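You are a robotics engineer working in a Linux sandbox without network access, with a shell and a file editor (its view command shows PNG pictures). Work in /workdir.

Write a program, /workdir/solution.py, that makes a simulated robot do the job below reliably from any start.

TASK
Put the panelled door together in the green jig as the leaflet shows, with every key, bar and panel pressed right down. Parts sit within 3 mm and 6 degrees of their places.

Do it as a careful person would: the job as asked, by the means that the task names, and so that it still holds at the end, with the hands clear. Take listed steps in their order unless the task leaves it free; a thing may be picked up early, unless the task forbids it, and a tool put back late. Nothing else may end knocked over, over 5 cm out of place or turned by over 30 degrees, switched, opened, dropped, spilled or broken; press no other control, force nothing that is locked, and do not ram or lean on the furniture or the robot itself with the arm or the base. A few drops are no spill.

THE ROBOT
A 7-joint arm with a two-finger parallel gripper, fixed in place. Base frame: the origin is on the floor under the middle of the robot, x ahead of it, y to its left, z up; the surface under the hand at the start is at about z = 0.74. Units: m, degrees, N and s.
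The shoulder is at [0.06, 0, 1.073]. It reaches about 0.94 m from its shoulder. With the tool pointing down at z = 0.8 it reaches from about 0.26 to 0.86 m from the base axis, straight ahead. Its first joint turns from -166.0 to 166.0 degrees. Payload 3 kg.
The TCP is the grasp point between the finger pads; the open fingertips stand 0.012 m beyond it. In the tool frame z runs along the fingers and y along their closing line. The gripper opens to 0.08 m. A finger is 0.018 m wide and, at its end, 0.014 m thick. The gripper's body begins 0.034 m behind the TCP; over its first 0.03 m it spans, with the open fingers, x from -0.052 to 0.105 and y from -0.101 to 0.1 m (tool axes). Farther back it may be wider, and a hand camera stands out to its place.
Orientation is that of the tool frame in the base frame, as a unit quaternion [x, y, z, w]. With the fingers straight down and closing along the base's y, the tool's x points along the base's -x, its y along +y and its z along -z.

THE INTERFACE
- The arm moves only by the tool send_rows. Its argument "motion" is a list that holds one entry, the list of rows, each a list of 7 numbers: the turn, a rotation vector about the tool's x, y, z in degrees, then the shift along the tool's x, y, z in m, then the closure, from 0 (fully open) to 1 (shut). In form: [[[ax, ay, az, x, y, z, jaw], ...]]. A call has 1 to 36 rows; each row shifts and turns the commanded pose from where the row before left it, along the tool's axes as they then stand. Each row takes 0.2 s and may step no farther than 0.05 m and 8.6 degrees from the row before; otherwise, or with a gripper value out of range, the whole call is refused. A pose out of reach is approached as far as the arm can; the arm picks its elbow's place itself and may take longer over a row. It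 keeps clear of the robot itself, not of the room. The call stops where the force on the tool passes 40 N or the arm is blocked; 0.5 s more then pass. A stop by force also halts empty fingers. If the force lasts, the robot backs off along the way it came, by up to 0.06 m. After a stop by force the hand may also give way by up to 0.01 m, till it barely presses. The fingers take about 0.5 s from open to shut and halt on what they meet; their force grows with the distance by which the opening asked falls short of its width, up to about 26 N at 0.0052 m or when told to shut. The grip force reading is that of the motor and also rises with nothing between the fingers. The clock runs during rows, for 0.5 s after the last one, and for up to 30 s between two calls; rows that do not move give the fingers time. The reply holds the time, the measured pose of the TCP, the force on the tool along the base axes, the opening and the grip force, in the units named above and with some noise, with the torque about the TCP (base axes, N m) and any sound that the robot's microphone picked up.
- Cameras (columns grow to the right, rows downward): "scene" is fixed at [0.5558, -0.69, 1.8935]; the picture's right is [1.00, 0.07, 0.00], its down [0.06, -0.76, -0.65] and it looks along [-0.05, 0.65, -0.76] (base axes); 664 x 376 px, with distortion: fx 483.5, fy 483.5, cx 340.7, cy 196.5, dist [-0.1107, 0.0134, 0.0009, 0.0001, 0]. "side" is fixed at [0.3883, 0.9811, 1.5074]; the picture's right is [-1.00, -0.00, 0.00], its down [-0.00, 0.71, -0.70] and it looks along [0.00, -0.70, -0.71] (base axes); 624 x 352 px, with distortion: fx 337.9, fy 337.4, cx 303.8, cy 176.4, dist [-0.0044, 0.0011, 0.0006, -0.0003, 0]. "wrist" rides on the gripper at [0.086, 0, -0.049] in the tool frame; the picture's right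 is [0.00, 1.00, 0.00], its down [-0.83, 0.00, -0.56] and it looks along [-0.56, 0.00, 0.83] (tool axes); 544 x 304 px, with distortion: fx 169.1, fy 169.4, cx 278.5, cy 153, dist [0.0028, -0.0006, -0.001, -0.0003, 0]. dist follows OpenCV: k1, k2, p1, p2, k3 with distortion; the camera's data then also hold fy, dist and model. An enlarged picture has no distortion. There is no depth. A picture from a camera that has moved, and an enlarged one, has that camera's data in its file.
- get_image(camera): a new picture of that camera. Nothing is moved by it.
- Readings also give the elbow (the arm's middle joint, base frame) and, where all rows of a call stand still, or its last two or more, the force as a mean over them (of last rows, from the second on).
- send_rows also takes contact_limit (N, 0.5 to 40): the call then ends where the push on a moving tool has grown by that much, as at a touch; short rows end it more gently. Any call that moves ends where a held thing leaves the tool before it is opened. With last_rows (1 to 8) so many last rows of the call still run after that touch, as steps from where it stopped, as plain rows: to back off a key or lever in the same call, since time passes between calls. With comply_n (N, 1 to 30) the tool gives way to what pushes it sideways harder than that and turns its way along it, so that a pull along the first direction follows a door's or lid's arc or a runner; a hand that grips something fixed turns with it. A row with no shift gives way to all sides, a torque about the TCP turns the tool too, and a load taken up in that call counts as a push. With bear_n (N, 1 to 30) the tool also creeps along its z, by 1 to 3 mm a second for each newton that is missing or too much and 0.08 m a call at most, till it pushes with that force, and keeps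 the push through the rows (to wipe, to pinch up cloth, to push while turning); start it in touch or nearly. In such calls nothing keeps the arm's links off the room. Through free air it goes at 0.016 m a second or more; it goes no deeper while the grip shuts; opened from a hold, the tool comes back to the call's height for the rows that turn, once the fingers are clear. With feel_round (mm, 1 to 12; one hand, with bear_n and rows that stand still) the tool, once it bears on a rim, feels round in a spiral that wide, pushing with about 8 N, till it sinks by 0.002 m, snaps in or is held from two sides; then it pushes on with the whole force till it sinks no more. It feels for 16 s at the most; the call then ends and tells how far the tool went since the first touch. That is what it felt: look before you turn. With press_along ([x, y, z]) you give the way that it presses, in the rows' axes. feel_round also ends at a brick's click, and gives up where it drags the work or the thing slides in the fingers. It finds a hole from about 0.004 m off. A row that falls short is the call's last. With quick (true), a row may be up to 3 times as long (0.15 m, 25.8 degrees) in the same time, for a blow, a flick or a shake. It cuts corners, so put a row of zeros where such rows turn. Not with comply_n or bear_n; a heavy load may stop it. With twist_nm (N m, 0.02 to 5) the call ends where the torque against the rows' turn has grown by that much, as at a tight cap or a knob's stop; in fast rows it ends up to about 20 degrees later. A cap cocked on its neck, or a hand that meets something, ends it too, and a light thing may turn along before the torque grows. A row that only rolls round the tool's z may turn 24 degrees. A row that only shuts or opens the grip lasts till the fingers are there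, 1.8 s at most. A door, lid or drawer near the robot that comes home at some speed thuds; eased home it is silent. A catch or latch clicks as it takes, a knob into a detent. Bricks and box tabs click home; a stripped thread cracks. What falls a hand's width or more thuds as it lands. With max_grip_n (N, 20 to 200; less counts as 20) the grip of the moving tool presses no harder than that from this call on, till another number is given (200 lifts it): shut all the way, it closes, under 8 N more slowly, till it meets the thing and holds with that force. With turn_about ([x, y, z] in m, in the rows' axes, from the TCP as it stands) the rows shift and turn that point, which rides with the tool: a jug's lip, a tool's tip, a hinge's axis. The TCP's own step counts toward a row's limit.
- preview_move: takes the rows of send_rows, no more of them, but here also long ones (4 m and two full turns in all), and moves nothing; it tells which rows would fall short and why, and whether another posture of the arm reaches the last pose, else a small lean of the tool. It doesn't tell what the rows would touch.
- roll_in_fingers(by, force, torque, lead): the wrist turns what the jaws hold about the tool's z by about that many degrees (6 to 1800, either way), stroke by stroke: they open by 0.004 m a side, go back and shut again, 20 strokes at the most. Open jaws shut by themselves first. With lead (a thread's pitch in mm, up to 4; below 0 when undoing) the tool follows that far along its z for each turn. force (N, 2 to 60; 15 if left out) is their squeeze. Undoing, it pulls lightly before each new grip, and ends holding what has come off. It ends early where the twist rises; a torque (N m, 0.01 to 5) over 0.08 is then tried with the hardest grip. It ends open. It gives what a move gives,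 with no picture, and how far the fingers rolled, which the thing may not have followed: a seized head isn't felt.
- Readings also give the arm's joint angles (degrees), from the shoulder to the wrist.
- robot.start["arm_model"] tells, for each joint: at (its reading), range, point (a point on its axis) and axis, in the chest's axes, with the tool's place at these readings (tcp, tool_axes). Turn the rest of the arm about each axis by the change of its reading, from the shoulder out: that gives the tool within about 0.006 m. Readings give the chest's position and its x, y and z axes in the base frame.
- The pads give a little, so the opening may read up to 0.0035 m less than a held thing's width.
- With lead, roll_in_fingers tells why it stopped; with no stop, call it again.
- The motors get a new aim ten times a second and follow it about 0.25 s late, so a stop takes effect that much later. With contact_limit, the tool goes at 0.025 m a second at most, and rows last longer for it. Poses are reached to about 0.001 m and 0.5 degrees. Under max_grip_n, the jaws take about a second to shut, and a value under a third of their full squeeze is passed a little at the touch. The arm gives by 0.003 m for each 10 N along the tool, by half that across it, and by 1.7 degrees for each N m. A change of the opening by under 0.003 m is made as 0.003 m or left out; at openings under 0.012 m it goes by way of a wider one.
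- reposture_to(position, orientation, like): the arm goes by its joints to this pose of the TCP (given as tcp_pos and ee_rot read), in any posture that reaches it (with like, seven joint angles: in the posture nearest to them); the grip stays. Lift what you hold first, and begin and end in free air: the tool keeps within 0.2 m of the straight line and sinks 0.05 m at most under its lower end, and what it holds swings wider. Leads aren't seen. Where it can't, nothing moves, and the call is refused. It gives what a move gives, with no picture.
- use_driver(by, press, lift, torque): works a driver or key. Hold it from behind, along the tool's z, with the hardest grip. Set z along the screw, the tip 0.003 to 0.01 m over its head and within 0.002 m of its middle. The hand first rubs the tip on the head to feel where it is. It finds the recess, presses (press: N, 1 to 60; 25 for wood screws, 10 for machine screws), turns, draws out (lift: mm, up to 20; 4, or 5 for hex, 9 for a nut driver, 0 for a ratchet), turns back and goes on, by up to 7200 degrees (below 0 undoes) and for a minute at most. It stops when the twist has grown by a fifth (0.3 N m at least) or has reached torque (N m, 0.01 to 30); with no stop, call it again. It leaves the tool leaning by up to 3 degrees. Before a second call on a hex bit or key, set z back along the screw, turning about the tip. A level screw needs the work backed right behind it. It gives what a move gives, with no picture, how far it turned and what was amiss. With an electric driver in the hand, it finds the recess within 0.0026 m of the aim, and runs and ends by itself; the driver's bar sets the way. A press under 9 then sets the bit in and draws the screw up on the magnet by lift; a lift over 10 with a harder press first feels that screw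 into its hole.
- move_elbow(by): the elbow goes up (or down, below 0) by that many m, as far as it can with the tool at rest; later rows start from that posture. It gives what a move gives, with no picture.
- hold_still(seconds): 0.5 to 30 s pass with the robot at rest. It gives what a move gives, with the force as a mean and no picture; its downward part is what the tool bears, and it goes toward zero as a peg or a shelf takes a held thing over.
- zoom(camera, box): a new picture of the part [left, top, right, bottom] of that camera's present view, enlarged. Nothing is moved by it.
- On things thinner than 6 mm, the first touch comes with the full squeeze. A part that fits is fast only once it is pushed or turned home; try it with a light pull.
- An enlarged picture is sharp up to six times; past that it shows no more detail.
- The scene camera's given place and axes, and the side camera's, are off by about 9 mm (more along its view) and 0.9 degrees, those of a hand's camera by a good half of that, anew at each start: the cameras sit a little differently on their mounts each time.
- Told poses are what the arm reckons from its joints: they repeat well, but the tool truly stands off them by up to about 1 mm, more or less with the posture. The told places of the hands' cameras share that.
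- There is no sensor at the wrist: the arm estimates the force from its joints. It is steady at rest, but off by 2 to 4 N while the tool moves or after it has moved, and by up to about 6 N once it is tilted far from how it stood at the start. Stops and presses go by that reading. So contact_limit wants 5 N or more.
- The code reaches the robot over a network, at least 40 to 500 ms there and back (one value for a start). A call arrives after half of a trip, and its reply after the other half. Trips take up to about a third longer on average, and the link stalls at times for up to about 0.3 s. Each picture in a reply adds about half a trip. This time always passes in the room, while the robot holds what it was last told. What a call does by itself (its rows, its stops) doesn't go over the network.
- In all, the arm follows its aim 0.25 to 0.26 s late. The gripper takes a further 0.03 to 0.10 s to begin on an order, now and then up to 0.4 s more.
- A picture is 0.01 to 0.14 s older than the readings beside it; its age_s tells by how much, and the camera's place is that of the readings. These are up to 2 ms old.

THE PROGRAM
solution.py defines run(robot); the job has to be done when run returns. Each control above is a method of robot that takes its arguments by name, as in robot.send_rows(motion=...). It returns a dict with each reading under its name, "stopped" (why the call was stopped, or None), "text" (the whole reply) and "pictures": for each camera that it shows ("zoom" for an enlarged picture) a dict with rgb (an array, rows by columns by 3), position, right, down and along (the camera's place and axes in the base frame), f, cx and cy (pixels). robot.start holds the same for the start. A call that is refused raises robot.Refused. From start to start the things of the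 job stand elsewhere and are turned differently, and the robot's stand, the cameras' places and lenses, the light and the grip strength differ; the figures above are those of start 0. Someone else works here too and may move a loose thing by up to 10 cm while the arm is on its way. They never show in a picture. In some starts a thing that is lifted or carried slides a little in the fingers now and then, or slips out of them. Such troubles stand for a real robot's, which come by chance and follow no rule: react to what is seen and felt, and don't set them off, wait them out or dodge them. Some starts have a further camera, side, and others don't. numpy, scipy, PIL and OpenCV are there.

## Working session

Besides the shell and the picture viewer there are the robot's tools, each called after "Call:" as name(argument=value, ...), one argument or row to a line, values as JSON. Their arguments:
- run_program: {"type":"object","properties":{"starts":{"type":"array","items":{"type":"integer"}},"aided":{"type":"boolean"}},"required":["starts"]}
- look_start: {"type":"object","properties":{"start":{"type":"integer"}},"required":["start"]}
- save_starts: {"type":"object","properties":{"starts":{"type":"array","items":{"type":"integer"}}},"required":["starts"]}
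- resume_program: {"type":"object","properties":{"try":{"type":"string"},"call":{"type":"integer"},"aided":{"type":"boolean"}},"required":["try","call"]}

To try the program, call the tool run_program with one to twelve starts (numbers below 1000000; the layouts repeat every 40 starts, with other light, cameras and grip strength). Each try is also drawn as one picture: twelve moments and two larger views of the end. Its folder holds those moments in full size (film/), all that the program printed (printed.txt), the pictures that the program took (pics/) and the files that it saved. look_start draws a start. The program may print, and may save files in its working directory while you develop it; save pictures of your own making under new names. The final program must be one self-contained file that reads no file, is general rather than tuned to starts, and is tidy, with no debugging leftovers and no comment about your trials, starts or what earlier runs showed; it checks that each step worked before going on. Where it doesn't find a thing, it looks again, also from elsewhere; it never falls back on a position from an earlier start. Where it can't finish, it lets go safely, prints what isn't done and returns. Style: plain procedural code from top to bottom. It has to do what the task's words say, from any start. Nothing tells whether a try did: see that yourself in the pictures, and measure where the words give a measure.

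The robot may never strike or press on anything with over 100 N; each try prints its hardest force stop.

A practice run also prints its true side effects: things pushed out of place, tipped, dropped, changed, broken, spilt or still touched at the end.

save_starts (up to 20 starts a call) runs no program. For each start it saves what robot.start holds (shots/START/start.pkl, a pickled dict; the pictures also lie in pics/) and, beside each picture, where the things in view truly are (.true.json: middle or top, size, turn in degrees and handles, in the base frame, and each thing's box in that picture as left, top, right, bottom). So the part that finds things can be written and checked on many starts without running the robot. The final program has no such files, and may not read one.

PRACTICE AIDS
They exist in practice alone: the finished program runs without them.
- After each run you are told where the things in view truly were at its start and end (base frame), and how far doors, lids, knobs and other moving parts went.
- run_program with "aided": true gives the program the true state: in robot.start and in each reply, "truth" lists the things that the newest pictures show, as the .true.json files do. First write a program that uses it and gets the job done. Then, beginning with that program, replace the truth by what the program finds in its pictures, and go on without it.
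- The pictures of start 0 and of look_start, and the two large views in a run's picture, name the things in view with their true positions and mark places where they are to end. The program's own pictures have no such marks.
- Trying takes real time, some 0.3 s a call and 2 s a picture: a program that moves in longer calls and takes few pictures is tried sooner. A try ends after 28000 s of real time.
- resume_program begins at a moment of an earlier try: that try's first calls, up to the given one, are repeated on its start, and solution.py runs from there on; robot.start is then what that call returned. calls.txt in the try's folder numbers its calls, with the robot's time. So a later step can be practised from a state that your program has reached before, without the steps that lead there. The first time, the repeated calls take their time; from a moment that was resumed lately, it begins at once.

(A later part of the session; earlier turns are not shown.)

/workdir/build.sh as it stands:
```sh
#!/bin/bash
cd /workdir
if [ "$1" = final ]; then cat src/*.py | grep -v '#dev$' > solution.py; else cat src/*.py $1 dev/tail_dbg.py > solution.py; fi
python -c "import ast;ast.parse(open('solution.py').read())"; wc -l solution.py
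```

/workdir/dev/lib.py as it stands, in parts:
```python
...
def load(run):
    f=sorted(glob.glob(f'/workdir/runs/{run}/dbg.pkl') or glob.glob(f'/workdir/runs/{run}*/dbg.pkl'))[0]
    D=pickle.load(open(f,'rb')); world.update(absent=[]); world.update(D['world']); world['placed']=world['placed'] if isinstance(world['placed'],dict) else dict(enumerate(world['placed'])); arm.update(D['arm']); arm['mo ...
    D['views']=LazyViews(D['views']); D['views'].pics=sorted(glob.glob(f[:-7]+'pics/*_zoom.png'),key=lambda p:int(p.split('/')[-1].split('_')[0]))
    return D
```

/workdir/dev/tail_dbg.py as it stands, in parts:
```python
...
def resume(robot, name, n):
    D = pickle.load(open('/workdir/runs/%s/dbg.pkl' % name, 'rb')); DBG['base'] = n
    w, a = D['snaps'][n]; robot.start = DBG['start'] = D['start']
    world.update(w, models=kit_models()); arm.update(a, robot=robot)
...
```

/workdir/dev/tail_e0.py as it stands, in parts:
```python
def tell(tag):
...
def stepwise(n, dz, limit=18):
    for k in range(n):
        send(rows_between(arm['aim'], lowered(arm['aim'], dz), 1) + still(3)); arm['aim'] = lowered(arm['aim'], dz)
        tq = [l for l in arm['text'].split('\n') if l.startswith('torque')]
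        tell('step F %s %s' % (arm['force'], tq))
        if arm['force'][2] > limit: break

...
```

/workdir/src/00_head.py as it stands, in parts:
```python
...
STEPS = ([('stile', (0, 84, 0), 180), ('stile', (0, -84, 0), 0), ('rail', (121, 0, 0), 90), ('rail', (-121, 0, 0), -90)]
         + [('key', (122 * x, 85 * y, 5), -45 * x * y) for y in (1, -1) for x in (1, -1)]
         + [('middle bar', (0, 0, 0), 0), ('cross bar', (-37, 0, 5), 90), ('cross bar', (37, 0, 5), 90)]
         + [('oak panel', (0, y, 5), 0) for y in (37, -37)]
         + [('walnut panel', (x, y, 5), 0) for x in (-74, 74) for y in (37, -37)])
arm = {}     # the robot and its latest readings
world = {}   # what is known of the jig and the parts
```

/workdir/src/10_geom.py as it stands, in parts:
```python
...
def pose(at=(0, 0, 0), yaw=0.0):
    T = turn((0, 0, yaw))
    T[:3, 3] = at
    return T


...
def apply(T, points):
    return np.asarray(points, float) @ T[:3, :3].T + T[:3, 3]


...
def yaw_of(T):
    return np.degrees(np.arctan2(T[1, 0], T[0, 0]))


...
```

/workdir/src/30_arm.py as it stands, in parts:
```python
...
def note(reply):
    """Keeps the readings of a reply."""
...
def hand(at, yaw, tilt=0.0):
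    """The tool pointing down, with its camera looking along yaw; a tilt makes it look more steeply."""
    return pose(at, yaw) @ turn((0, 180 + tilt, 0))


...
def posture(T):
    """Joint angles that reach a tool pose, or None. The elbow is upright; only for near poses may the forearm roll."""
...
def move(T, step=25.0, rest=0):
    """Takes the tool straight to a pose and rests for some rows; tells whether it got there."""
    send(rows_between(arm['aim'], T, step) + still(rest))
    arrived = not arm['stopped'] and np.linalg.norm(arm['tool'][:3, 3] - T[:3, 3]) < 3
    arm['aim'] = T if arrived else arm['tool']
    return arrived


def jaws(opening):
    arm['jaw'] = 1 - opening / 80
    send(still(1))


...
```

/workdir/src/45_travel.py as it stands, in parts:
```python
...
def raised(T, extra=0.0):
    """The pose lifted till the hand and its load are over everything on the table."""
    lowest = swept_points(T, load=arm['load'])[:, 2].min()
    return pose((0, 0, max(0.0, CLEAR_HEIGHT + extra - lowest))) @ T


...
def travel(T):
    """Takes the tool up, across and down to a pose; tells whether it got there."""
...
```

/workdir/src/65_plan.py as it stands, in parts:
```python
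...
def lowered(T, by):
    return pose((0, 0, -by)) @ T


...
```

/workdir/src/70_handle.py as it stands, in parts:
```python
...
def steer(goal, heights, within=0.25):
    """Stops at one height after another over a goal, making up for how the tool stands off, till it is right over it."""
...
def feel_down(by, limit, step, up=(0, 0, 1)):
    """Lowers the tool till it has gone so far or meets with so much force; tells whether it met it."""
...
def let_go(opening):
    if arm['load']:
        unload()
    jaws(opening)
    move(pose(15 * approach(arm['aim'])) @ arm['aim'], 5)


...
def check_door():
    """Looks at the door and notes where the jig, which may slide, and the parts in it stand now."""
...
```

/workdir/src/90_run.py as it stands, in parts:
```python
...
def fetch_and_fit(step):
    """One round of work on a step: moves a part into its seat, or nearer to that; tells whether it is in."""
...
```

```bash
cd /workdir && cat dev/tail_e5.py dev/tail_e6.py; cat dev/tr.sh dev/tr2.py dev/last.py; ls runs/019_start1 runs/019_start1/film; ls pics shots | head -50
```

```text
def tell(tag):
    o = arm['robot'].r.get_image(camera='wrist')
    t = o['truth']; t = t['things'] if isinstance(t, dict) else t
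    s = ''
    for x in t:
        if 'bar' in x['name'] and np.linalg.norm(np.array(x['centre'][:2]) * 1000 - world['jig'][:2, 3]) < 70:
            s += ' | %s c%s tilt %s z%s' % (x['name'][:10], x['centre'], x['tilt'], x['foot_top_z'])
    dbg('TRUTH', tag, apply(inv(world['jig']), arm['tool'][:3, 3]) - (0, 0, 30), s)

def poke(seat, x, force, heading=None):
    spot = apply(world['jig'] @ seat, (x, 0, 13.1 + 12))
    top = hand(spot, yaw_of(arm['aim'] @ turn((0, 180, 0))) if heading is None else heading)
    travel(raised(top, 6)); jaws(0)
    tell('before %s' % x)
    feel_down(arm['tool'][2, 3] - spot[2] - 11, 7, 2)
    feel_down(22, force, 0.7 if force < 10 else 1.5)
    tell('down %s F%s' % (x, force))
    move(raised(top, 6), 10)
    tell('up')


def stepwise(n, dz, limit=18):
    for k in range(n):
        send(rows_between(arm['aim'], lowered(arm['aim'], dz), 1) + still(3)); arm['aim'] = lowered(arm['aim'], dz)
        tq = [l for l in arm['text'].split('\n') if l.startswith('torque')]
        tell('step F %s %s' % (arm['force'], tq))
        if arm['force'][2] > limit: break

def poke2(y, depth):
    spot = apply(world['jig'], (-37, y, 18 + 12 + depth))
    top = hand(spot, yaw_of(world['jig']) + 90)
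    travel(raised(top, 6)); jaws(0)
    feel_down(arm['tool'][2, 3] - spot[2] - 12, 7, 2)
    feel_down(12, 5, 0.7)
    tell('poke %s F %s' % (y, arm['force']))
    move(raised(top, 6), 10); tell('up')


def lower_in(name, goal):
    steer(lowered(goal, -13), (4.5, 3, 2, 3, 2))
    stepwise(30, 1, 24)
    stepwise(16, -1, 99)
    stepwise(12, 1, 15)
    move(lowered(arm['aim'], -4), 1, 2)
    let_go(18); tell('let go')
    for y in (0, 55, -55):
        spot = apply(world['jig'], (-37, y, 18 + 12))
        top = hand(spot, yaw_of(world['jig']) + 90)
        travel(raised(top, 6)); jaws(0)
        feel_down(arm['tool'][2, 3] - spot[2] - 11, 7, 2)
        stepwise(14, 1, 10)
        stepwise(12, -1, 99)
        move(raised(top, 6), 10); tell('up')
    raise SystemExit

def run(robot):
    resume(robot, '019_start1', 370)
    note(robot.hold_still(seconds=0.5))
    try: fetch_and_fit(9)
    except SystemExit: pass


def tell(tag):
    o = arm['robot'].r.get_image(camera='wrist')
    t = o['truth']; t = t['things'] if isinstance(t, dict) else t
    s = ''
    for x in t:
        if 'bar' in x['name'] and np.linalg.norm(np.array(x['centre'][:2]) * 1000 - world['jig'][:2, 3]) < 70:
            s += ' | %s c%s tilt %s z%s' % (x['name'][:10], x['centre'], x['tilt'], x['foot_top_z'])
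    dbg('TRUTH', tag, apply(inv(world['jig']), arm['tool'][:3, 3]) - (0, 0, 30), s)

def poke(seat, x, force, heading=None):
    spot = apply(world['jig'] @ seat, (x, 0, 13.1 + 12))
    top = hand(spot, yaw_of(arm['aim'] @ turn((0, 180, 0))) if heading is None else heading)
    travel(raised(top, 6)); jaws(0)
    tell('before %s' % x)
    feel_down(arm['tool'][2, 3] - spot[2] - 11, 7, 2)
    feel_down(22, force, 0.7 if force < 10 else 1.5)
    tell('down %s F%s' % (x, force))
    move(raised(top, 6), 10)
    tell('up')


def stepwise(n, dz, limit=18):
    for k in range(n):
        send(rows_between(arm['aim'], lowered(arm['aim'], dz), 1) + still(3)); arm['aim'] = lowered(arm['aim'], dz)
        tq = [l for l in arm['text'].split('\n') if l.startswith('torque')]
        tell('step F %s %s' % (arm['force'], tq))
        if arm['force'][2] > limit: break

def poke2(y, depth):
    spot = apply(world['jig'], (-37, y, 18 + 12 + depth))
    top = hand(spot, yaw_of(world['jig']) + 90)
    travel(raised(top, 6)); jaws(0)
    feel_down(arm['tool'][2, 3] - spot[2] - 12, 7, 2)
    feel_down(12, 5, 0.7)
    tell('poke %s F %s' % (y, arm['force']))
    move(raised(top, 6), 10); tell('up')


def closeups(places):
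    for x, y, h, slant in places:
        c = apply(world['jig'], (x, y, 18))
        v = view_of(c, c + np.array([[12, 12, 0], [-12, -12, 0], [12, -12, 0], [-12, 12, 0]]), itertools.product((135, 150, 170), (yaw_of(world['jig']) + h,), (slant, slant - 8, slant + 8)), 6)
        dbg('closeup', x, y, h, slant, v is not None)

def wiggle(y, ds):
    top = hand(apply(world['jig'], (-37, y, 5 + 4 + 12)), yaw_of(world['jig']) + 90)
    jaws(24); travel(raised(top, 6)); move(top, 3); jaws(0); tell('gripped')
    feel_down(8, 8, 1); tell('down')
    move(lowered(arm['aim'], -0.5), 1)
    base = arm['aim']
    for d in ds:
        move(pose(world['jig'][:3, :3] @ np.array([*d, 0])) @ base, 1, 2); tell('wiggle %s F %s' % (d, arm['force']))
    jaws(24); move(lowered(arm['aim'], -30), 5); tell('end')

def run(robot):
    resume(robot, '019_start1', 370)
    note(robot.hold_still(seconds=0.5))
    KIT['cross bar']['presses'] = (0,)
    fetch_and_fit(9)
    tell('placed')
    closeups([(-37, y, h, s) for y in (73, -73) for h, s in ((0, 45), (180, 45), (90, 0), (90, 45 if y < 0 else 25), (-90, 45))])
    for y in (45, -45):
        wiggle(y, [(0, 2), (0, -2), (0, 0), (2, 0), (-2, 0), (0, 0)])
grep -E "TRUTH|closeup|first|left|force|press|Error|Trace|${2:-zzz}" runs/$1/dbg.txt | sed 's/long middl c[^|]*tilt/M/; s/short cros/X/g; s/stopped in row/st/; s/: the force on the tool//' | cut -c1-200
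import re,sys
for l in open(f'/workdir/runs/{sys.argv[1]}/dbg.txt'):
    if 'TRUTH' not in l:
        if re.search('STOP|Error|Trace|press|first',l): print(l.strip()[:120])
        continue
    m=re.search(r'step F \[(.*?)\].*?\] *\'\] \[(.*?)\]',l); z=re.findall(r'short cros.*?z\[(.*?)\]',l); z=' '.join('(%d %d)'%(round(float(a.split(',')[0])*1000-759),round(float(a.split(',')[1])*1000-772)) for a in z)
    if m: print('F%s z%s %s'%(m[1].split()[2],m[2].split()[2],z),end=' | ')
    else: print('\n##',l.split('TRUTH')[1].split('|')[0].strip(),z)
import sys,glob,cv2
sys.path.insert(0,'/workdir/dev'); from mont import mont
P=sorted(glob.glob(f'/workdir/runs/{sys.argv[1]}/pics/*_zoom.png'),key=lambda p:int(p.split('/')[-1].split('_')[0]))[-int(sys.argv[2]):]
ims=[]
for p in P:
    im=cv2.resize(cv2.imread(p)[::-1,::-1],None,fx=1.5,fy=1.5,interpolation=cv2.INTER_CUBIC)[:,100:-100].copy(); cv2.putText(im,p.split('/')[-1],(4,14),0,0.5,(255,0,0),1); ims.append(im)
mont(ims,3,'/tmp/a.png')
runs/019_start1:
calls.txt
dbg.pkl
dbg.txt
film
film.png
pics
printed.txt
solution.py

runs/019_start1/film:
00_0s.png
01_51s.png
02_90s.png
03_142s.png
04_223s.png
05_311s.png
06_481s.png
07_628s.png
08_776s.png
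09_957s.png
10_1124s.png
11_1366s.png
pics:

shots:
0
1
10
11
12
13
14
15
16
17
18
19
2
20
21
22
23
24
25
26
27
28
29
3
30
31
32
33
34
35
36
37
38
39
4
5
6
7
8
9
```

View /workdir/runs/019_start1/film.png

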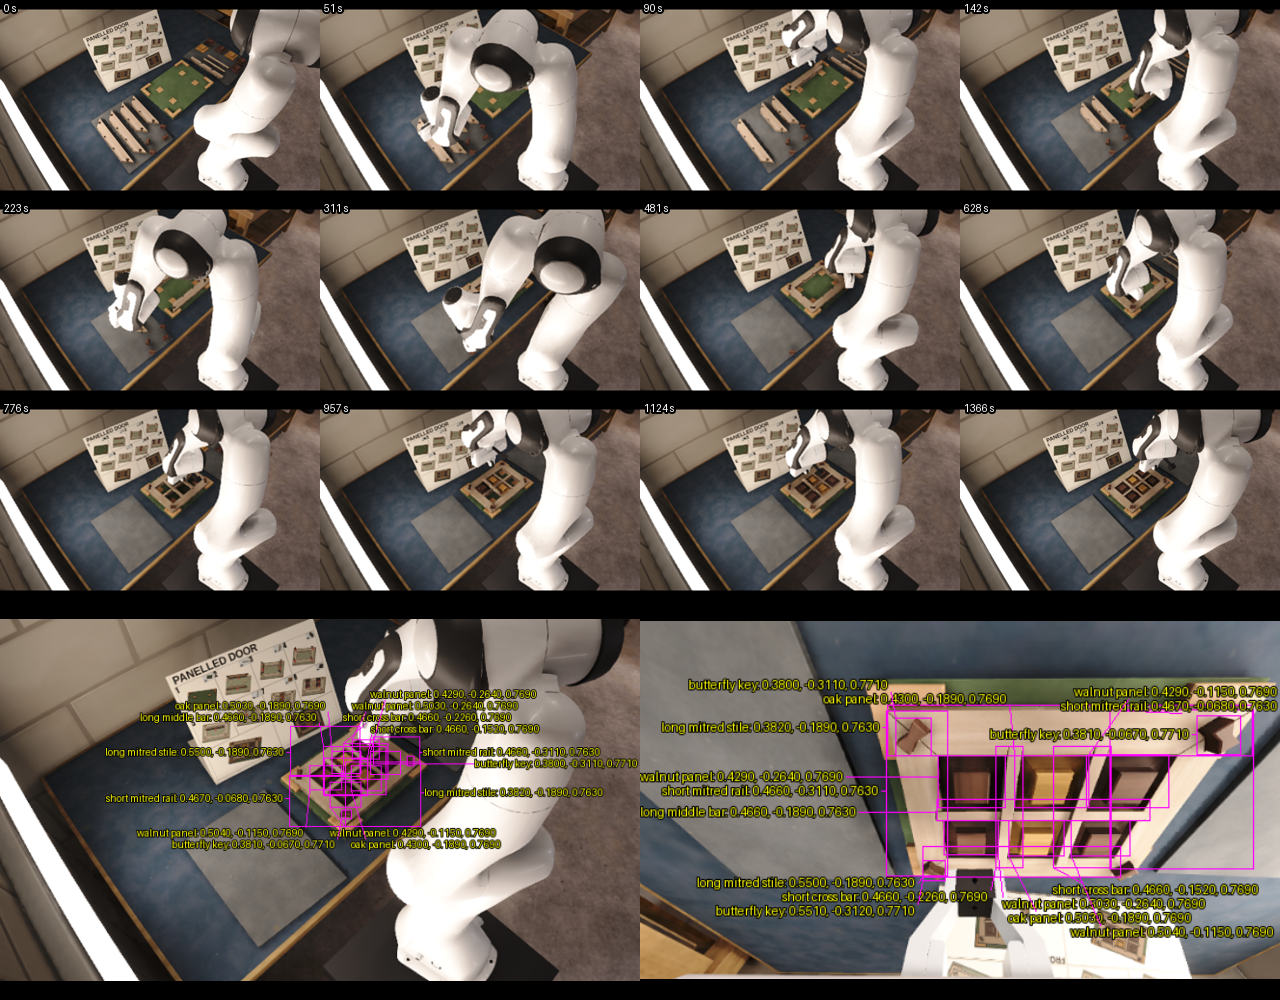

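```bash
cd /workdir && cat shots/1/pics/000_scene.true.json | python -c "
import json,sys
d=json.load(sys.stdin)
d=d['things'] if isinstance(d,dict) else d
for x in d: print(x)
"; ls runs/019_start1/pics | head; cat runs/019_start1/printed.txt
```

```text
{'name': 'long mitred stile', 'centre': [0.447, 0.255, 0.757], 'size': [0.282, 0.04, 0.018], 'yaw': -4.0, 'tilt': 0, 'foot_top_z': [0.748, 0.766], 'box': [201, 226, 278, 319]}
{'name': 'short mitred rail', 'centre': [0.48, 0.116, 0.757], 'size': [0.208, 0.04, 0.018], 'yaw': -4.0, 'tilt': 0, 'foot_top_z': [0.748, 0.766], 'box': [249, 193, 306, 255]}
{'name': 'short cross bar', 'centre': [0.428, -0.453, 0.754], 'size': [0.15, 0.012, 0.013], 'yaw': 2.0, 'tilt': 0, 'foot_top_z': [0.748, 0.761], 'box': [422, 101, 467, 133]}
{'name': 'long mitred stile', 'centre': [0.442, 0.187, 0.757], 'size': [0.282, 0.04, 0.018], 'yaw': -4.0, 'tilt': 0, 'foot_top_z': [0.748, 0.766], 'box': [227, 209, 304, 299]}
{'name': 'short mitred rail', 'centre': [0.476, 0.049, 0.757], 'size': [0.208, 0.04, 0.018], 'yaw': -4.0, 'tilt': 0, 'foot_top_z': [0.748, 0.766], 'box': [273, 179, 330, 237]}
{'name': 'short cross bar', 'centre': [0.429, -0.493, 0.754], 'size': [0.15, 0.012, 0.013], 'yaw': 2.0, 'tilt': 0, 'foot_top_z': [0.748, 0.761], 'box': [430, 94, 476, 125]}
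{'name': 'long middle bar', 'centre': [0.446, -0.408, 0.757], 'size': [0.224, 0.02, 0.018], 'yaw': 2.0, 'tilt': 0, 'foot_top_z': [0.748, 0.766], 'box': [396, 97, 464, 144]}
{'name': 'walnut panel', 'centre': [0.334, -0.605, 0.758], 'size': [0.061, 0.061, 0.02], 'yaw': -88.0, 'tilt': 0, 'foot_top_z': [0.748, 0.768], 'box': [486, 97, 516, 120]}
{'name': 'walnut panel', 'centre': [0.484, -0.599, 0.758], 'size': [0.061, 0.061, 0.02], 'yaw': -88.0, 'tilt': 0, 'foot_top_z': [0.748, 0.768], 'box': [445, 73, 473, 93]}
{'name': 'oak panel', 'centre': [0.409, -0.602, 0.758], 'size': [0.061, 0.061, 0.02], 'yaw': -88.0, 'tilt': 0, 'foot_top_z': [0.748, 0.768], 'box': [466, 85, 495, 106]}
{'name': 'oak panel', 'centre': [0.573, -0.521, 0.758], 'size': [0.061, 0.061, 0.02], 'yaw': -88.0, 'tilt': 0, 'foot_top_z': [0.748, 0.768], 'box': [405, 71, 434, 91]}
{'name': 'walnut panel', 'centre': [0.574, -0.602, 0.758], 'size': [0.061, 0.061, 0.02], 'yaw': -170.0, 'tilt': 0, 'foot_top_z': [0.748, 0.768], 'box': [423, 59, 449, 79]}
{'name': 'walnut panel', 'centre': [0.321, -0.533, 0.758], 'size': [0.061, 0.061, 0.02], 'yaw': -88.0, 'tilt': 0, 'foot_top_z': [0.748, 0.768], 'box': [476, 112, 506, 136]}
{'name': 'butterfly key', 'centre': [0.283, 0.156, 0.76], 'size': [0.024, 0.014, 0.025], 'yaw': 39.0, 'tilt': 0, 'foot_top_z': [0.748, 0.773], 'box': [309, 291, 322, 302]}
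{'name': 'butterfly key', 'centre': [0.294, 0.066, 0.76], 'size': [0.024, 0.014, 0.025], 'yaw': -96.0, 'tilt': 0, 'foot_top_z': [0.748, 0.773], 'box': [337, 259, 350, 273]}
{'name': 'butterfly key', 'centre': [0.334, 0.137, 0.76], 'size': [0.024, 0.014, 0.025], 'yaw': -53.0, 'tilt': 0, 'foot_top_z': [0.748, 0.773], 'box': [303, 267, 312, 282]}
000_scene.json
000_scene.png
000_side.json
000_side.png
000_wrist.json
000_wrist.png
001_zoom.json
001_zoom.png
003_zoom.json
003_zoom.png
real 1284 s; cpu 63 s; MB 314 calls 803 placed 17
```

```bash
cd /workdir && cat dev/tail_e0.py > dev/tail_e7.py && cat >> dev/tail_e7.py <<'EOF'


def lower_in(name, goal):
    J = world['jig']
    for dx, dy in ((0, 0), (0.5, 0), (-0.5, 0), (0, 0.7), (0, -0.7), (0, 0)):
        g = pose(J[:3, :3] @ np.array([dx, dy, 0])) @ goal
        steer(lowered(g, -13), (4.5, 3, 2, 3, 2))
        feel_down(arm['tool'][2, 3] - g[2, 3], 6, 0.8)
        tell('probe %s %s over %.1f F %s' % (dx, dy, arm['tool'][2, 3] - g[2, 3], arm['force']))
        move(lowered(g, -18), 2)
    steer(lowered(goal, -13), (4.5, 3, 2, 3, 2))
    stepwise(17, 1, 20)
    let_go(18); tell('let go')
    for y in (0, 55, -55):
        spot = apply(world['jig'], (-37, y, 18 + 12))
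        top = hand(spot, yaw_of(world['jig']) + 90)
        travel(raised(top, 6)); jaws(0)
        feel_down(arm['tool'][2, 3] - spot[2] - 13, 7, 2)
        feel_down(16, 10, 0.8); tell('pressed %s F %s' % (y, arm['force']))
        move(raised(top, 6), 10); tell('up')
    raise SystemExit

def run(robot):
    resume(robot, '019_start1', 323)
    note(robot.hold_still(seconds=0.5))
    try: fetch_and_fit(9)
    except SystemExit: pass
EOF
./build.sh dev/tail_e7.py; grep -n -- '-- call\|=====' runs/019_start1/dbg.txt
```

```text
1540 solution.py
2:13|v6 ===== 0 stile
3:13|v6 -- call 13
32:46|v14 ===== 1 stile
33:46|v14 -- call 46
64:82|v21 ===== 2 rail
65:82|v21 -- call 82
97:119|v28 ===== 3 rail
98:119|v28 -- call 119
128:154|v35 ===== 4 key
129:154|v35 -- call 154
135:163|v39 -- call 163
141:172|v43 -- call 172
172:211|v50 ===== 5 key
173:211|v50 -- call 209
205:250|v57 ===== 6 key
206:250|v57 -- call 246
238:290|v64 ===== 7 key
239:290|v64 -- call 284
273:331|v71 ===== 8 middle bar
274:331|v71 -- call 323
315:378|v79 ===== 9 cross bar
316:378|v79 -- call 370
357:427|v86 ===== 10 cross bar
358:427|v86 -- call 419
401:478|v93 ===== 11 oak panel
402:478|v93 -- call 470
431:511|v100 ===== 12 oak panel
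432:511|v100 -- call 503
458:541|v107 ===== 13 walnut panel
459:541|v107 -- call 533
485:571|v114 ===== 14 walnut panel
486:571|v114 -- call 563
512:601|v121 ===== 15 walnut panel
513:601|v121 -- call 593
543:638|v130 ===== 16 walnut panel
544:638|v130 -- call 630
570:668|v137 ===== 17 final
```

Call:
resume_program(
  try="019_start1",
  call=323,
  aided=true,
)

```text
start 1: the program ran to its end; ended at 713 s after 116 calls; force stops 0; side effects: none; picture: runs/026_start1/film.png
truly, at the start (base frame, m): long mitred stile middle [0.447, 0.255, 0.757], turned -4.0 degrees; short mitred rail middle [0.48, 0.116, 0.757], turned -4.0 degrees; short cross bar middle [0.428, -0.453, 0.754], turned 2.0 degrees; long mitred stile middle [0.442, 0.187, 0.757], turned -4.0 degrees; short mitred rail middle [0.476, 0.049, 0.757], turned -4.0 degrees; short cross bar middle [0.429, -0.493, 0.754], turned 2.0 degrees; long middle bar middle [0.446, -0.408, 0.757], turned 2.0 degrees; walnut panel middle [0.334, -0.605, 0.758], turned -88.0 degrees; walnut panel middle [0.484, -0.599, 0.758], turned -88.0 degrees; oak panel middle [0.409, -0.602, 0.758], turned -88.0 degrees; oak panel middle [0.573, -0.521, 0.758], turned -88.0 degrees; walnut panel middle [0.574, -0.602, 0.758], turned -170.0 degrees; walnut panel middle [0.321, -0.533, 0.758], turned -88.0 degrees; butterfly key middle [0.283, 0.156, 0.76], turned 39.0 degrees; butterfly key middle [0.294, 0.066, 0.76], turned -96.0 degrees; butterfly key middle [0.334, 0.137, 0.76], turned -53.0 degrees
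truly, at the end (base frame, m): long mitred stile middle [0.381, -0.19, 0.763], turned -90.0 degrees; short mitred rail middle [0.466, -0.069, 0.763], turned 180.0 degrees; short cross bar middle [0.466, -0.153, 0.766], turned 0.0 degrees; long mitred stile middle [0.55, -0.19, 0.763], turned 90.0 degrees; short mitred rail middle [0.465, -0.311, 0.763], turned 0.0 degrees; short cross bar middle [0.429, -0.492, 0.754], turned 2.0 degrees; long middle bar middle [0.446, -0.408, 0.757], turned 2.0 degrees; walnut panel middle [0.334, -0.604, 0.758], turned -88.0 degrees; walnut panel middle [0.484, -0.598, 0.758], turned -88.0 degrees; oak panel middle [0.409, -0.601, 0.758], turned -88.0 degrees; oak panel middle [0.573, -0.521, 0.758], turned -88.0 degrees; walnut panel middle [0.574, -0.602, 0.758], turned -170.0 degrees; walnut panel middle [0.321, -0.533, 0.758], turned -88.0 degrees; butterfly key middle [0.38, -0.068, 0.771], turned -135.0 degrees; butterfly key middle [0.55, -0.313, 0.772], turned 45.0 degrees; butterfly key middle [0.38, -0.312, 0.771], turned -45.0 degrees
real 557 s; cpu 4 s; MB 192 calls 86 placed 8
```

```bash
cd /workdir && python dev/tr2.py 026_start1
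```

```text
## probe 0 0 over 11.8 F [-1.  -1.5  1.2] [-36.88 -18.62   1.12] (12 12)

## probe 0.5 0 over 11.7 F [-2.3 -1.1  1.8] [-36.78 -18.32   1.02] (12 12)

## probe -0.5 0 over 11.5 F [ 0.  -2.3  1.2] [-37.38 -18.72   0.82] (12 12)

## probe 0 0.7 over 13.7 F [-1.6 -2.6  1.8] [-37.18 -18.32   3.02] (14 15)

## probe 0 -0.7 over 11.3 F [-0.9 -0.6  2. ] [-36.98 -18.62   0.62] (12 12)

## probe 0 0 over 11.7 F [-1.6 -0.7  3.3] [-36.98 -18.62   1.02] (12 13)
F1.3 z4.02 (15 16) | F1.6 z3.12 (14 15) | F1.2 z1.92 (13 13) | F1.2 z1.72 (12 13) | F2.5 z0.72 (12 12) | F4.1 z0.72 (12 12) | F7.1 z0.62 (12 12) | F9.5 z0.52 (11 12) | F11. z0.22 (11 12) | F13. z-0.48 (10 11) | F13.3 z-0.78 (10 11) | F14.5 z-2.28 (8 11) | F14.5 z-2.48 (8 11) | F14.2 z-3.58 (6 11) | F14.1 z-4.98 (4 10) | F14.2 z-6.18 (2 10) | F14.2 z-6.38 (2 10) | 
## let go [-36.88 -19.22   3.52] (2 10)

## pressed 0 F [-1.2 -2.1  0.4] [-36.82   0.08   8.02] (2 10)

## up [-37.01  -0.02  26.22] (2 10)

## pressed 55 F [-2.2 -1.7  3.9] [-36.54  55.69   1.73] (0 2)

## up [-38.01  54.27  26.23] (0 2)

## pressed -55 F [ 0.2 -2.4  2.1] [-36.91 -55.42   1.01] (0 0)

## up [-37.   -55.02  26.91] (0 0)
```

```bash
cd /workdir && cat dev/tail_e0.py > dev/tail_e8.py && cat >> dev/tail_e8.py <<'EOF'


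def lower_in(name, goal):
    J = world['jig']
    steer(lowered(goal, -13), (4.5, 3, 2, 3, 2))
    feel_down(arm['tool'][2, 3] - goal[2, 3], 6, 0.8)
    tell('first over %.1f F %s' % (arm['tool'][2, 3] - goal[2, 3], arm['force']))
    let_go(18); tell('let go')
    spot = apply(J, (X[0], 0, 18 + 12))
    top = hand(spot, yaw_of(J) + 180 * (posture(hand(spot, yaw_of(J))) is None))
    jaws(80); travel(raised(top, 6))
    feel_down(arm['tool'][2, 3] - spot[2] - 15, 7, 2)
    if X[0] < 0:
        stepwise(28, 1, 28)
    else:
        feel_down(25, 28, 1.5)
    tell('pressed F %s' % arm['force'])
    move(raised(top, 6), 10); tell('up')
    hold = arm['robot'].hold_still(seconds=3); tell('later')
    arm['load'] = None
    raise SystemExit

X = [-37]
def run(robot):
    resume(robot, '019_start1', 370)
    note(robot.hold_still(seconds=0.5))
    try: fetch_and_fit(9)
    except SystemExit: pass
    world['placed'][9] = ('cross bar', pose(*STEPS[9][1:])); check_door()
    X[0] = 37
    try: fetch_and_fit(10)
    except SystemExit: pass
EOF
./build.sh dev/tail_e8.py
```

```text
1545 solution.py
```

Call:
resume_program(
  try="019_start1",
  call=370,
  aided=true,
)

```text
start 1: the program ran to its end; ended at 804 s after 122 calls; force stops 0; side effects: none; picture: runs/027_start1/film.png
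truly, at the start (base frame, m): long mitred stile middle [0.447, 0.255, 0.757], turned -4.0 degrees; short mitred rail middle [0.48, 0.116, 0.757], turned -4.0 degrees; short cross bar middle [0.428, -0.453, 0.754], turned 2.0 degrees; long mitred stile middle [0.442, 0.187, 0.757], turned -4.0 degrees; short mitred rail middle [0.476, 0.049, 0.757], turned -4.0 degrees; short cross bar middle [0.429, -0.493, 0.754], turned 2.0 degrees; long middle bar middle [0.446, -0.408, 0.757], turned 2.0 degrees; walnut panel middle [0.334, -0.605, 0.758], turned -88.0 degrees; walnut panel middle [0.484, -0.599, 0.758], turned -88.0 degrees; oak panel middle [0.409, -0.602, 0.758], turned -88.0 degrees; oak panel middle [0.573, -0.521, 0.758], turned -88.0 degrees; walnut panel middle [0.574, -0.602, 0.758], turned -170.0 degrees; walnut panel middle [0.321, -0.533, 0.758], turned -88.0 degrees; butterfly key middle [0.283, 0.156, 0.76], turned 39.0 degrees; butterfly key middle [0.294, 0.066, 0.76], turned -96.0 degrees; butterfly key middle [0.334, 0.137, 0.76], turned -53.0 degrees
truly, at the end (base frame, m): long mitred stile middle [0.382, -0.191, 0.763], turned -90.0 degrees; short mitred rail middle [0.467, -0.069, 0.763], turned -180.0 degrees; short cross bar middle [0.467, -0.154, 0.766], turned 0.0 degrees; long mitred stile middle [0.55, -0.191, 0.763], turned 90.0 degrees; short mitred rail middle [0.466, -0.312, 0.763], turned 0.0 degrees; short cross bar middle [0.466, -0.228, 0.766], turned 0.0 degrees; long middle bar middle [0.466, -0.191, 0.763], turned 90.0 degrees; walnut panel middle [0.334, -0.605, 0.758], turned -88.0 degrees; walnut panel middle [0.484, -0.599, 0.758], turned -88.0 degrees; oak panel middle [0.409, -0.602, 0.758], turned -88.0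 degrees; oak panel middle [0.573, -0.521, 0.758], turned -88.0 degrees; walnut panel middle [0.574, -0.602, 0.758], turned -170.0 degrees; walnut panel middle [0.321, -0.533, 0.758], turned -88.0 degrees; butterfly key middle [0.381, -0.068, 0.771], turned -135.0 degrees; butterfly key middle [0.55, -0.313, 0.771], turned 45.0 degrees; butterfly key middle [0.381, -0.312, 0.771], turned -45.0 degrees
real 216 s; cpu 5 s; MB 188 calls 88 placed 10
```

```bash
cd /workdir && python dev/tr2.py 027_start1
```

```text
## first over 11.7 F [-2.2 -2.1  2.9] [-37.23 -18.49   0.82] (12 12)

## let go [-37.32 -18.99  15.32] (12 12)
F1.3 z13.72 (12 12) | F2.2 z12.72 (11 12) | F4.4 z12.52 (11 12) | F7.3 z12.52 (11 12) | F9.7 z12.42 (11 12) | F11.5 z12.22 (11 11) | F12.2 z12.22 (11 11) | F13.3 z11.72 (10 11) | F14.7 z11.12 (10 10) | F15.4 z10.62 (9 9) | F16.7 z9.92 (8 9) | F16.7 z8.72 (7 8) | F16.9 z8.02 (7 7) | F16.3 z7.12 (6 6) | F16.7 z6.02 (5 5) | F7.9 z1.12 (0 0) | F10.7 z1.02 (0 0) | F12.4 z1.02 (0 0) | F15.2 z1.02 (0 0) | F17.9 z1.02 (0 0) | F20.7 z1.02 (0 0) | F23.3 z1.02 (0 0) | F26. z1.02 (0 0) | F28.6 z0.92 (0 0) | 
## pressed F [-6.7 -1.1 28.6] [-36.38   0.72   0.92] (0 0)

## up [-37.16   0.11  26.62] (0 1)

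## later [-37.16   0.11  26.62] (0 1)

## first over 11.6 F [-1.4 -2.   2.7] [ 37.15 -18.08  -0.71] (0 1) (11 12)

## let go [ 36.66 -18.59  14.79] (0 1) (11 11)

## pressed F [-1.3 -0.9  3.5] [37.4   0.12  1.19] (0 1) (0 0)

## up [36.11 -0.19 26.49] (0 1) (0 1)

## later [36.11 -0.19 26.49] (0 1) (0 1)
```

```bash
cd /workdir && for s in 1 6 7 8 11 15 23 32 35 36 21 26; do echo "== $s"; awk '/===== 8 /,/===== 11 /' runs/019_start$s/dbg.txt | grep -E "=====|first|rub|left|off|press|LOST|STOP" | sed 's/^[0-9]*|v[0-9]* //; s/stopped in row.*//' | cut -c1-90 | awk '{ if ($1=="rub") printf " r%s", $(NF-5); else if ($1=="=====") printf "\n%s:", $3; else printf " | %s", $0 }' | cut -c1-330; echo; done
```

```text
== 1

middle: | off [140.04 336.26   8.65] | first 1.73 | left 1.73 [ 0.48 -0.25 -1.74  0.14  0.01 -0.1 ] | off [0.49 0.8  1.95] rover | press [1.21 1.07 1.24] 1.15
cross: | off [ 37.91 303.06  11.84] | first 11.17 rover rover rover | left 10.57 [ -0.66  -0.35 -10.57   0.01  -0.36  -0.07] | off [ 0.92  0.49 11.37] rover rover | press [1.22 1.51 1.03] 1.16
cross: | off [ 36.46 269.    12.27] | first 8.77 rover rover rover | left 8.07 [ 0.27 -0.34 -8.07 -0.   -0.24 -0.06] | off [0.16 0.38 8.82] rover rover rover | press [1.29 0.98 1.6 ] 1.17
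oak:

== 6

middle: | off [300.91 174.49   6.33] | first 6.57 rover rover rover | left 5.87 [ 0.68 -0.41 -5.87  0.02 -0.01 -0.18] | off [0.89 0.09 6.37] rover rover rover | press [-0.11 -0.21 -0.12] -0.16
cross: | off [188.   232.06  10.78] | first 9.99 rover rover rover | left 5.69 [-0.31 -0.87 -5.69  0.12  0.12 -0.09] | off [0.75 0.45 5.8 ] rover rover rover | press [-0.41 -0.21 -0.32] -0.12
cross: | off [164.63 207.57  12.39] | first 0.73 | left 0.73 [-0.83 -0.43 -0.73  0.11 -0.32 -0.04] | off [1.12 1.26 4.47] | press [-0.11 -0.21 -0.02] -0.20
oak:

== 7

middle: | off [143.74 358.11   6.34] | first 7.67 rover rover rover | left 6.07 [ 0.24 -0.78 -6.08  0.06 -0.06 -0.04] | off [0.44 0.26 6.6 ] r[ r4.39 r3.99 | press [-0.06  0.12  0.16] 0.05
cross: | off [ 41.57 317.84  11.73] | first 0.17 | left 0.17 [-0.54 -0.19 -0.17 -0.03 -0.23  0.09] | off [0.73 0.31 0.16] | press [ 0.15  0.35 -0.06] 0.07
cross: | off [ 41.52 283.67  11.35] | first 7.28 rover rover rover | left 5.48 [-0.29 -0.93 -5.49  0.12 -0.25  0.2 ] | off [0.98 0.45 8.91] r5.34 rover rover | press [-0.07  0.14  0.23] 0.09
oak:

== 8

middle: | off [158.53 369.05   7.11] | first 6.26 rover r3.36 r2.56 | left 4.56 [ 0.62 -0.49 -4.57  0.05 -0.12  0.04] | off [0.85 0.79 4.79] rover rover rover | press [0.95 0.98 0.83] 0.89
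cross: | off [ 57.08 330.25  12.27] | first 10.87 rover rover rover | left 6.27 [-0.04 -0.2  -6.27  0.13  0.47  0.16] | off [0.16 0.44 6.44] rover rover r0.43 | press [0.85 1.34 0.65] 0.91
cross: | off [ 55.56 296.73  12.3 ] | first 3.11 rover | left -0.99 [-0.87 -0.06  0.98 -0.09 -0.42 -0.21] | off [1.16 0.4  1.34] | press [1.06 1.06 0.67] 0.89
oak:

== 11

middle: | off [294.89 208.26   5.85] | first 0.80 | left 0.80 [-0.03 -0.02 -0.8   0.08 -0.1  -0.27] | off [0.5  0.46 0.86] | press [0.2  0.16 0.34] 0.42
cross: | off [185.4  265.19  12.06] | first 10.60 rover rover r7.60 | left 9.60 [-0.27  0.07 -9.6   0.08 -0.43  0.18] | off [0.16 0.39 9.83] rover rover rover | press [0.32 0.32 0.22] 0.35
cross: | off [161.64 240.3   12.41] | first 0.28 | left 0.28 [-0.11 -0.15 -0.28  0.13 -0.33 -0.03] | off [0.86 0.32 0.36] | press [0.38 0.28 0.98] 0.34
oak:

== 15

middle: | off [295.68 173.01   6.66] | first 2.85 r-1.95 | left 0.05 [ 0.1  -0.43 -0.05  0.01  0.12 -0.12] | off [0.12 0.43 0.73] | press [-0.25 -0.35 -0.26] -0.27
cross: | off [187.37 229.3   11.86] | first 10.61 rover rover rover | left 6.11 [-0.23 -0.66 -6.11  0.16 -0.29  0.15] | off [ 1.01  0.37 11.66] rover rover rover | press [-0.16 -0.25 -0.26] -0.26
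cross: | off [164.24 204.06  12.36] | first 10.65 rover rover rover | left 7.55 [-0.28 -0.06 -7.55  0.09 -0.14 -0.07] | off [0.74 0.79 8.63] rover rover rover | press [-0.15 -0.25 -0.25] -0.26
oak:

== 23

middle: | off [176.59 300.49   6.37] | STOP send_rows  | LOST middle bar [215.47   2.72  35.74] | off [180.17 303.44   6.45] | first 6.85 r4.05 r3.95 rover | left 5.75 [ 0.17 -1.05 -5.75  0.07  0.26  0.22] | off [ 1.28  0.75 12.33] r[ r[ | press [-0.74 -0.72 -0.97] -0.76
cross: | off [197.7  231.28  11.93] | first 3.49 rover rover rover | left 3.09 [-0.49 -0.16 -3.09 -0.01  0.04  0.18] | off [0.23 0.11 3.22] r-0.91 | press [-0.75 -0.95 -0.85] -0.75
cross: | off [169.99 210.48  12.3 ] | first 11.60 rover rover rover | left 7.80 [ 0.4  -0.48 -7.8   0.1  -0.16  0.06] | off [0.88 0.92 8.6 ] r-1.17 | press [-0.73 -1.03 -0.73] -0.76
oak:

== 32

middle: | off [150.57 326.62   6.97] | first 6.89 rover rover rover | left 6.09 [ 0.41 -0.45 -6.09 -0.16  0.04  0.02] | off [0.6  0.71 6.85] rover r4.68 rover | press [0.19 0.33 0.25] 0.21
cross: | off [ 47.32 304.87  12.97] | first 11.15 rover r8.45 r7.15 | left 9.15 [ 0.27 -0.55 -9.15  0.05  0.1   0.07] | off [ 0.18  0.45 10.6 ] rover rover rover | press [0.17 0.47 0.27] 0.23
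cross: | off [ 43.4  270.22  11.69] | first 10.07 rover r5.07 rover | left 4.57 [-0.3  -0.63 -4.57  0.03 -0.48  0.01] | off [0.89 0.83 6.79] rover rover rover | press [0.4  0.21 0.5 ] 0.23
oak:

== 35

middle: | off [308.56 168.84   6.28] | first 3.51 rover | left 1.61 [ 0.35 -0.22 -1.62  0.14  0.05 -0.08] | off [0.87 0.09 2.2 ] | press [-0.03 -0.14  0.08] 0.02
cross: | off [194.87 225.53  11.39] | first 10.89 rover rover rover | left 7.29 [ 0.34 -0.64 -7.3   0.01 -0.12 -0.1 ] | off [0.73 0.48 7.87] r6.80 r6.70 r5.60 | press [-0.12 -0.02  0.17] -0.02
cross: | off [171.27 201.89  12.9 ] | first 10.75 rover rover rover | left 4.75 [-0.53 -0.24 -4.75 -0.07 -0.32 -0.  ] | off [1.25 0.66 7.8 ] r4.29 r4.19 r4.09 | press [ 0.17 -0.03 -0.24] -0.02
oak:

== 36

middle: | off [136.76 320.36   5.73] | first 1.98 | left 1.98 [ 0.85  0.25 -1.99  0.34  0.05  0.17] | off [0.54 0.82 2.44] r[ | press [0.38 0.67 0.39] 0.58
cross: | off [ 38.04 289.35  11.01] | first 4.53 rover | left 0.23 [ 0.25  0.36 -0.23 -0.08 -0.14 -0.13] | off [0.08 0.5  0.33] | press [0.58 0.96 0.79] 0.56
cross: | off [ 40.1  255.13  11.38] | first 0.04 | left 0.04 [-0.53 -0.12 -0.04 -0.22  0.29  0.  ] | off [0.49 0.32 0.98] | press [0.38 0.37 0.3 ] 0.59
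oak:

== 21

middle: | off [283.57 202.98   5.39] | first 6.76 rover rover rover | left 4.36 [ 0.47 -0.27 -4.36 -0.22  0.18  0.04] | off [0.79 0.25 4.97] rover r2.61 rover | press [1.02 0.98 1.35] 1.01
cross: | off [178.22 258.9   12.04] | first 11.36 r8.66 rover rover | left 9.06 [-0.89  0.12 -9.05 -0.15 -0.15 -0.03] | off [ 1.04  0.84 10.01] rover rover rover | press [1.13 0.98 1.18] 1.02
cross: | off [155.19 233.18  10.78] | first 10.95 rover rover rover | left 5.65 [-0.22 -0.16 -5.65  0.08 -0.52  0.17] | off [ 0.96  0.4  11.  ] rover r-1.24 | press [1.   1.15 1.15] 1.04
oak:

== 26

middle: | off [296.03 163.86   6.68] | first 4.49 rover rover rover | left 2.29 [-0.01 -0.53 -2.29  0.05 -0.12  0.1 ] | off [0.32 0.5  2.54] rover rover | press [-0.32 -0.25 -0.4 ] -0.47
cross: | off [179.71 221.33  11.62] | first 12.60 r8.70 r8.20 rover | left 9.70 [-0.11  0.04 -9.7  -0.09 -0.46  0.3 ] | off [0.61 0.55 8.05] r8.53 rover rover | press [-0.31 -0.7   0.08] -0.44
cross: | off [155.3  197.51  12.31] | first 3.64 rover | left -1.76 [-1.56  0.06  1.74  0.1   0.05 -0.3 ] | off [0.95 1.5  1.75] | press [-0.43 -0.43 -0.54] -0.42
oak:
```

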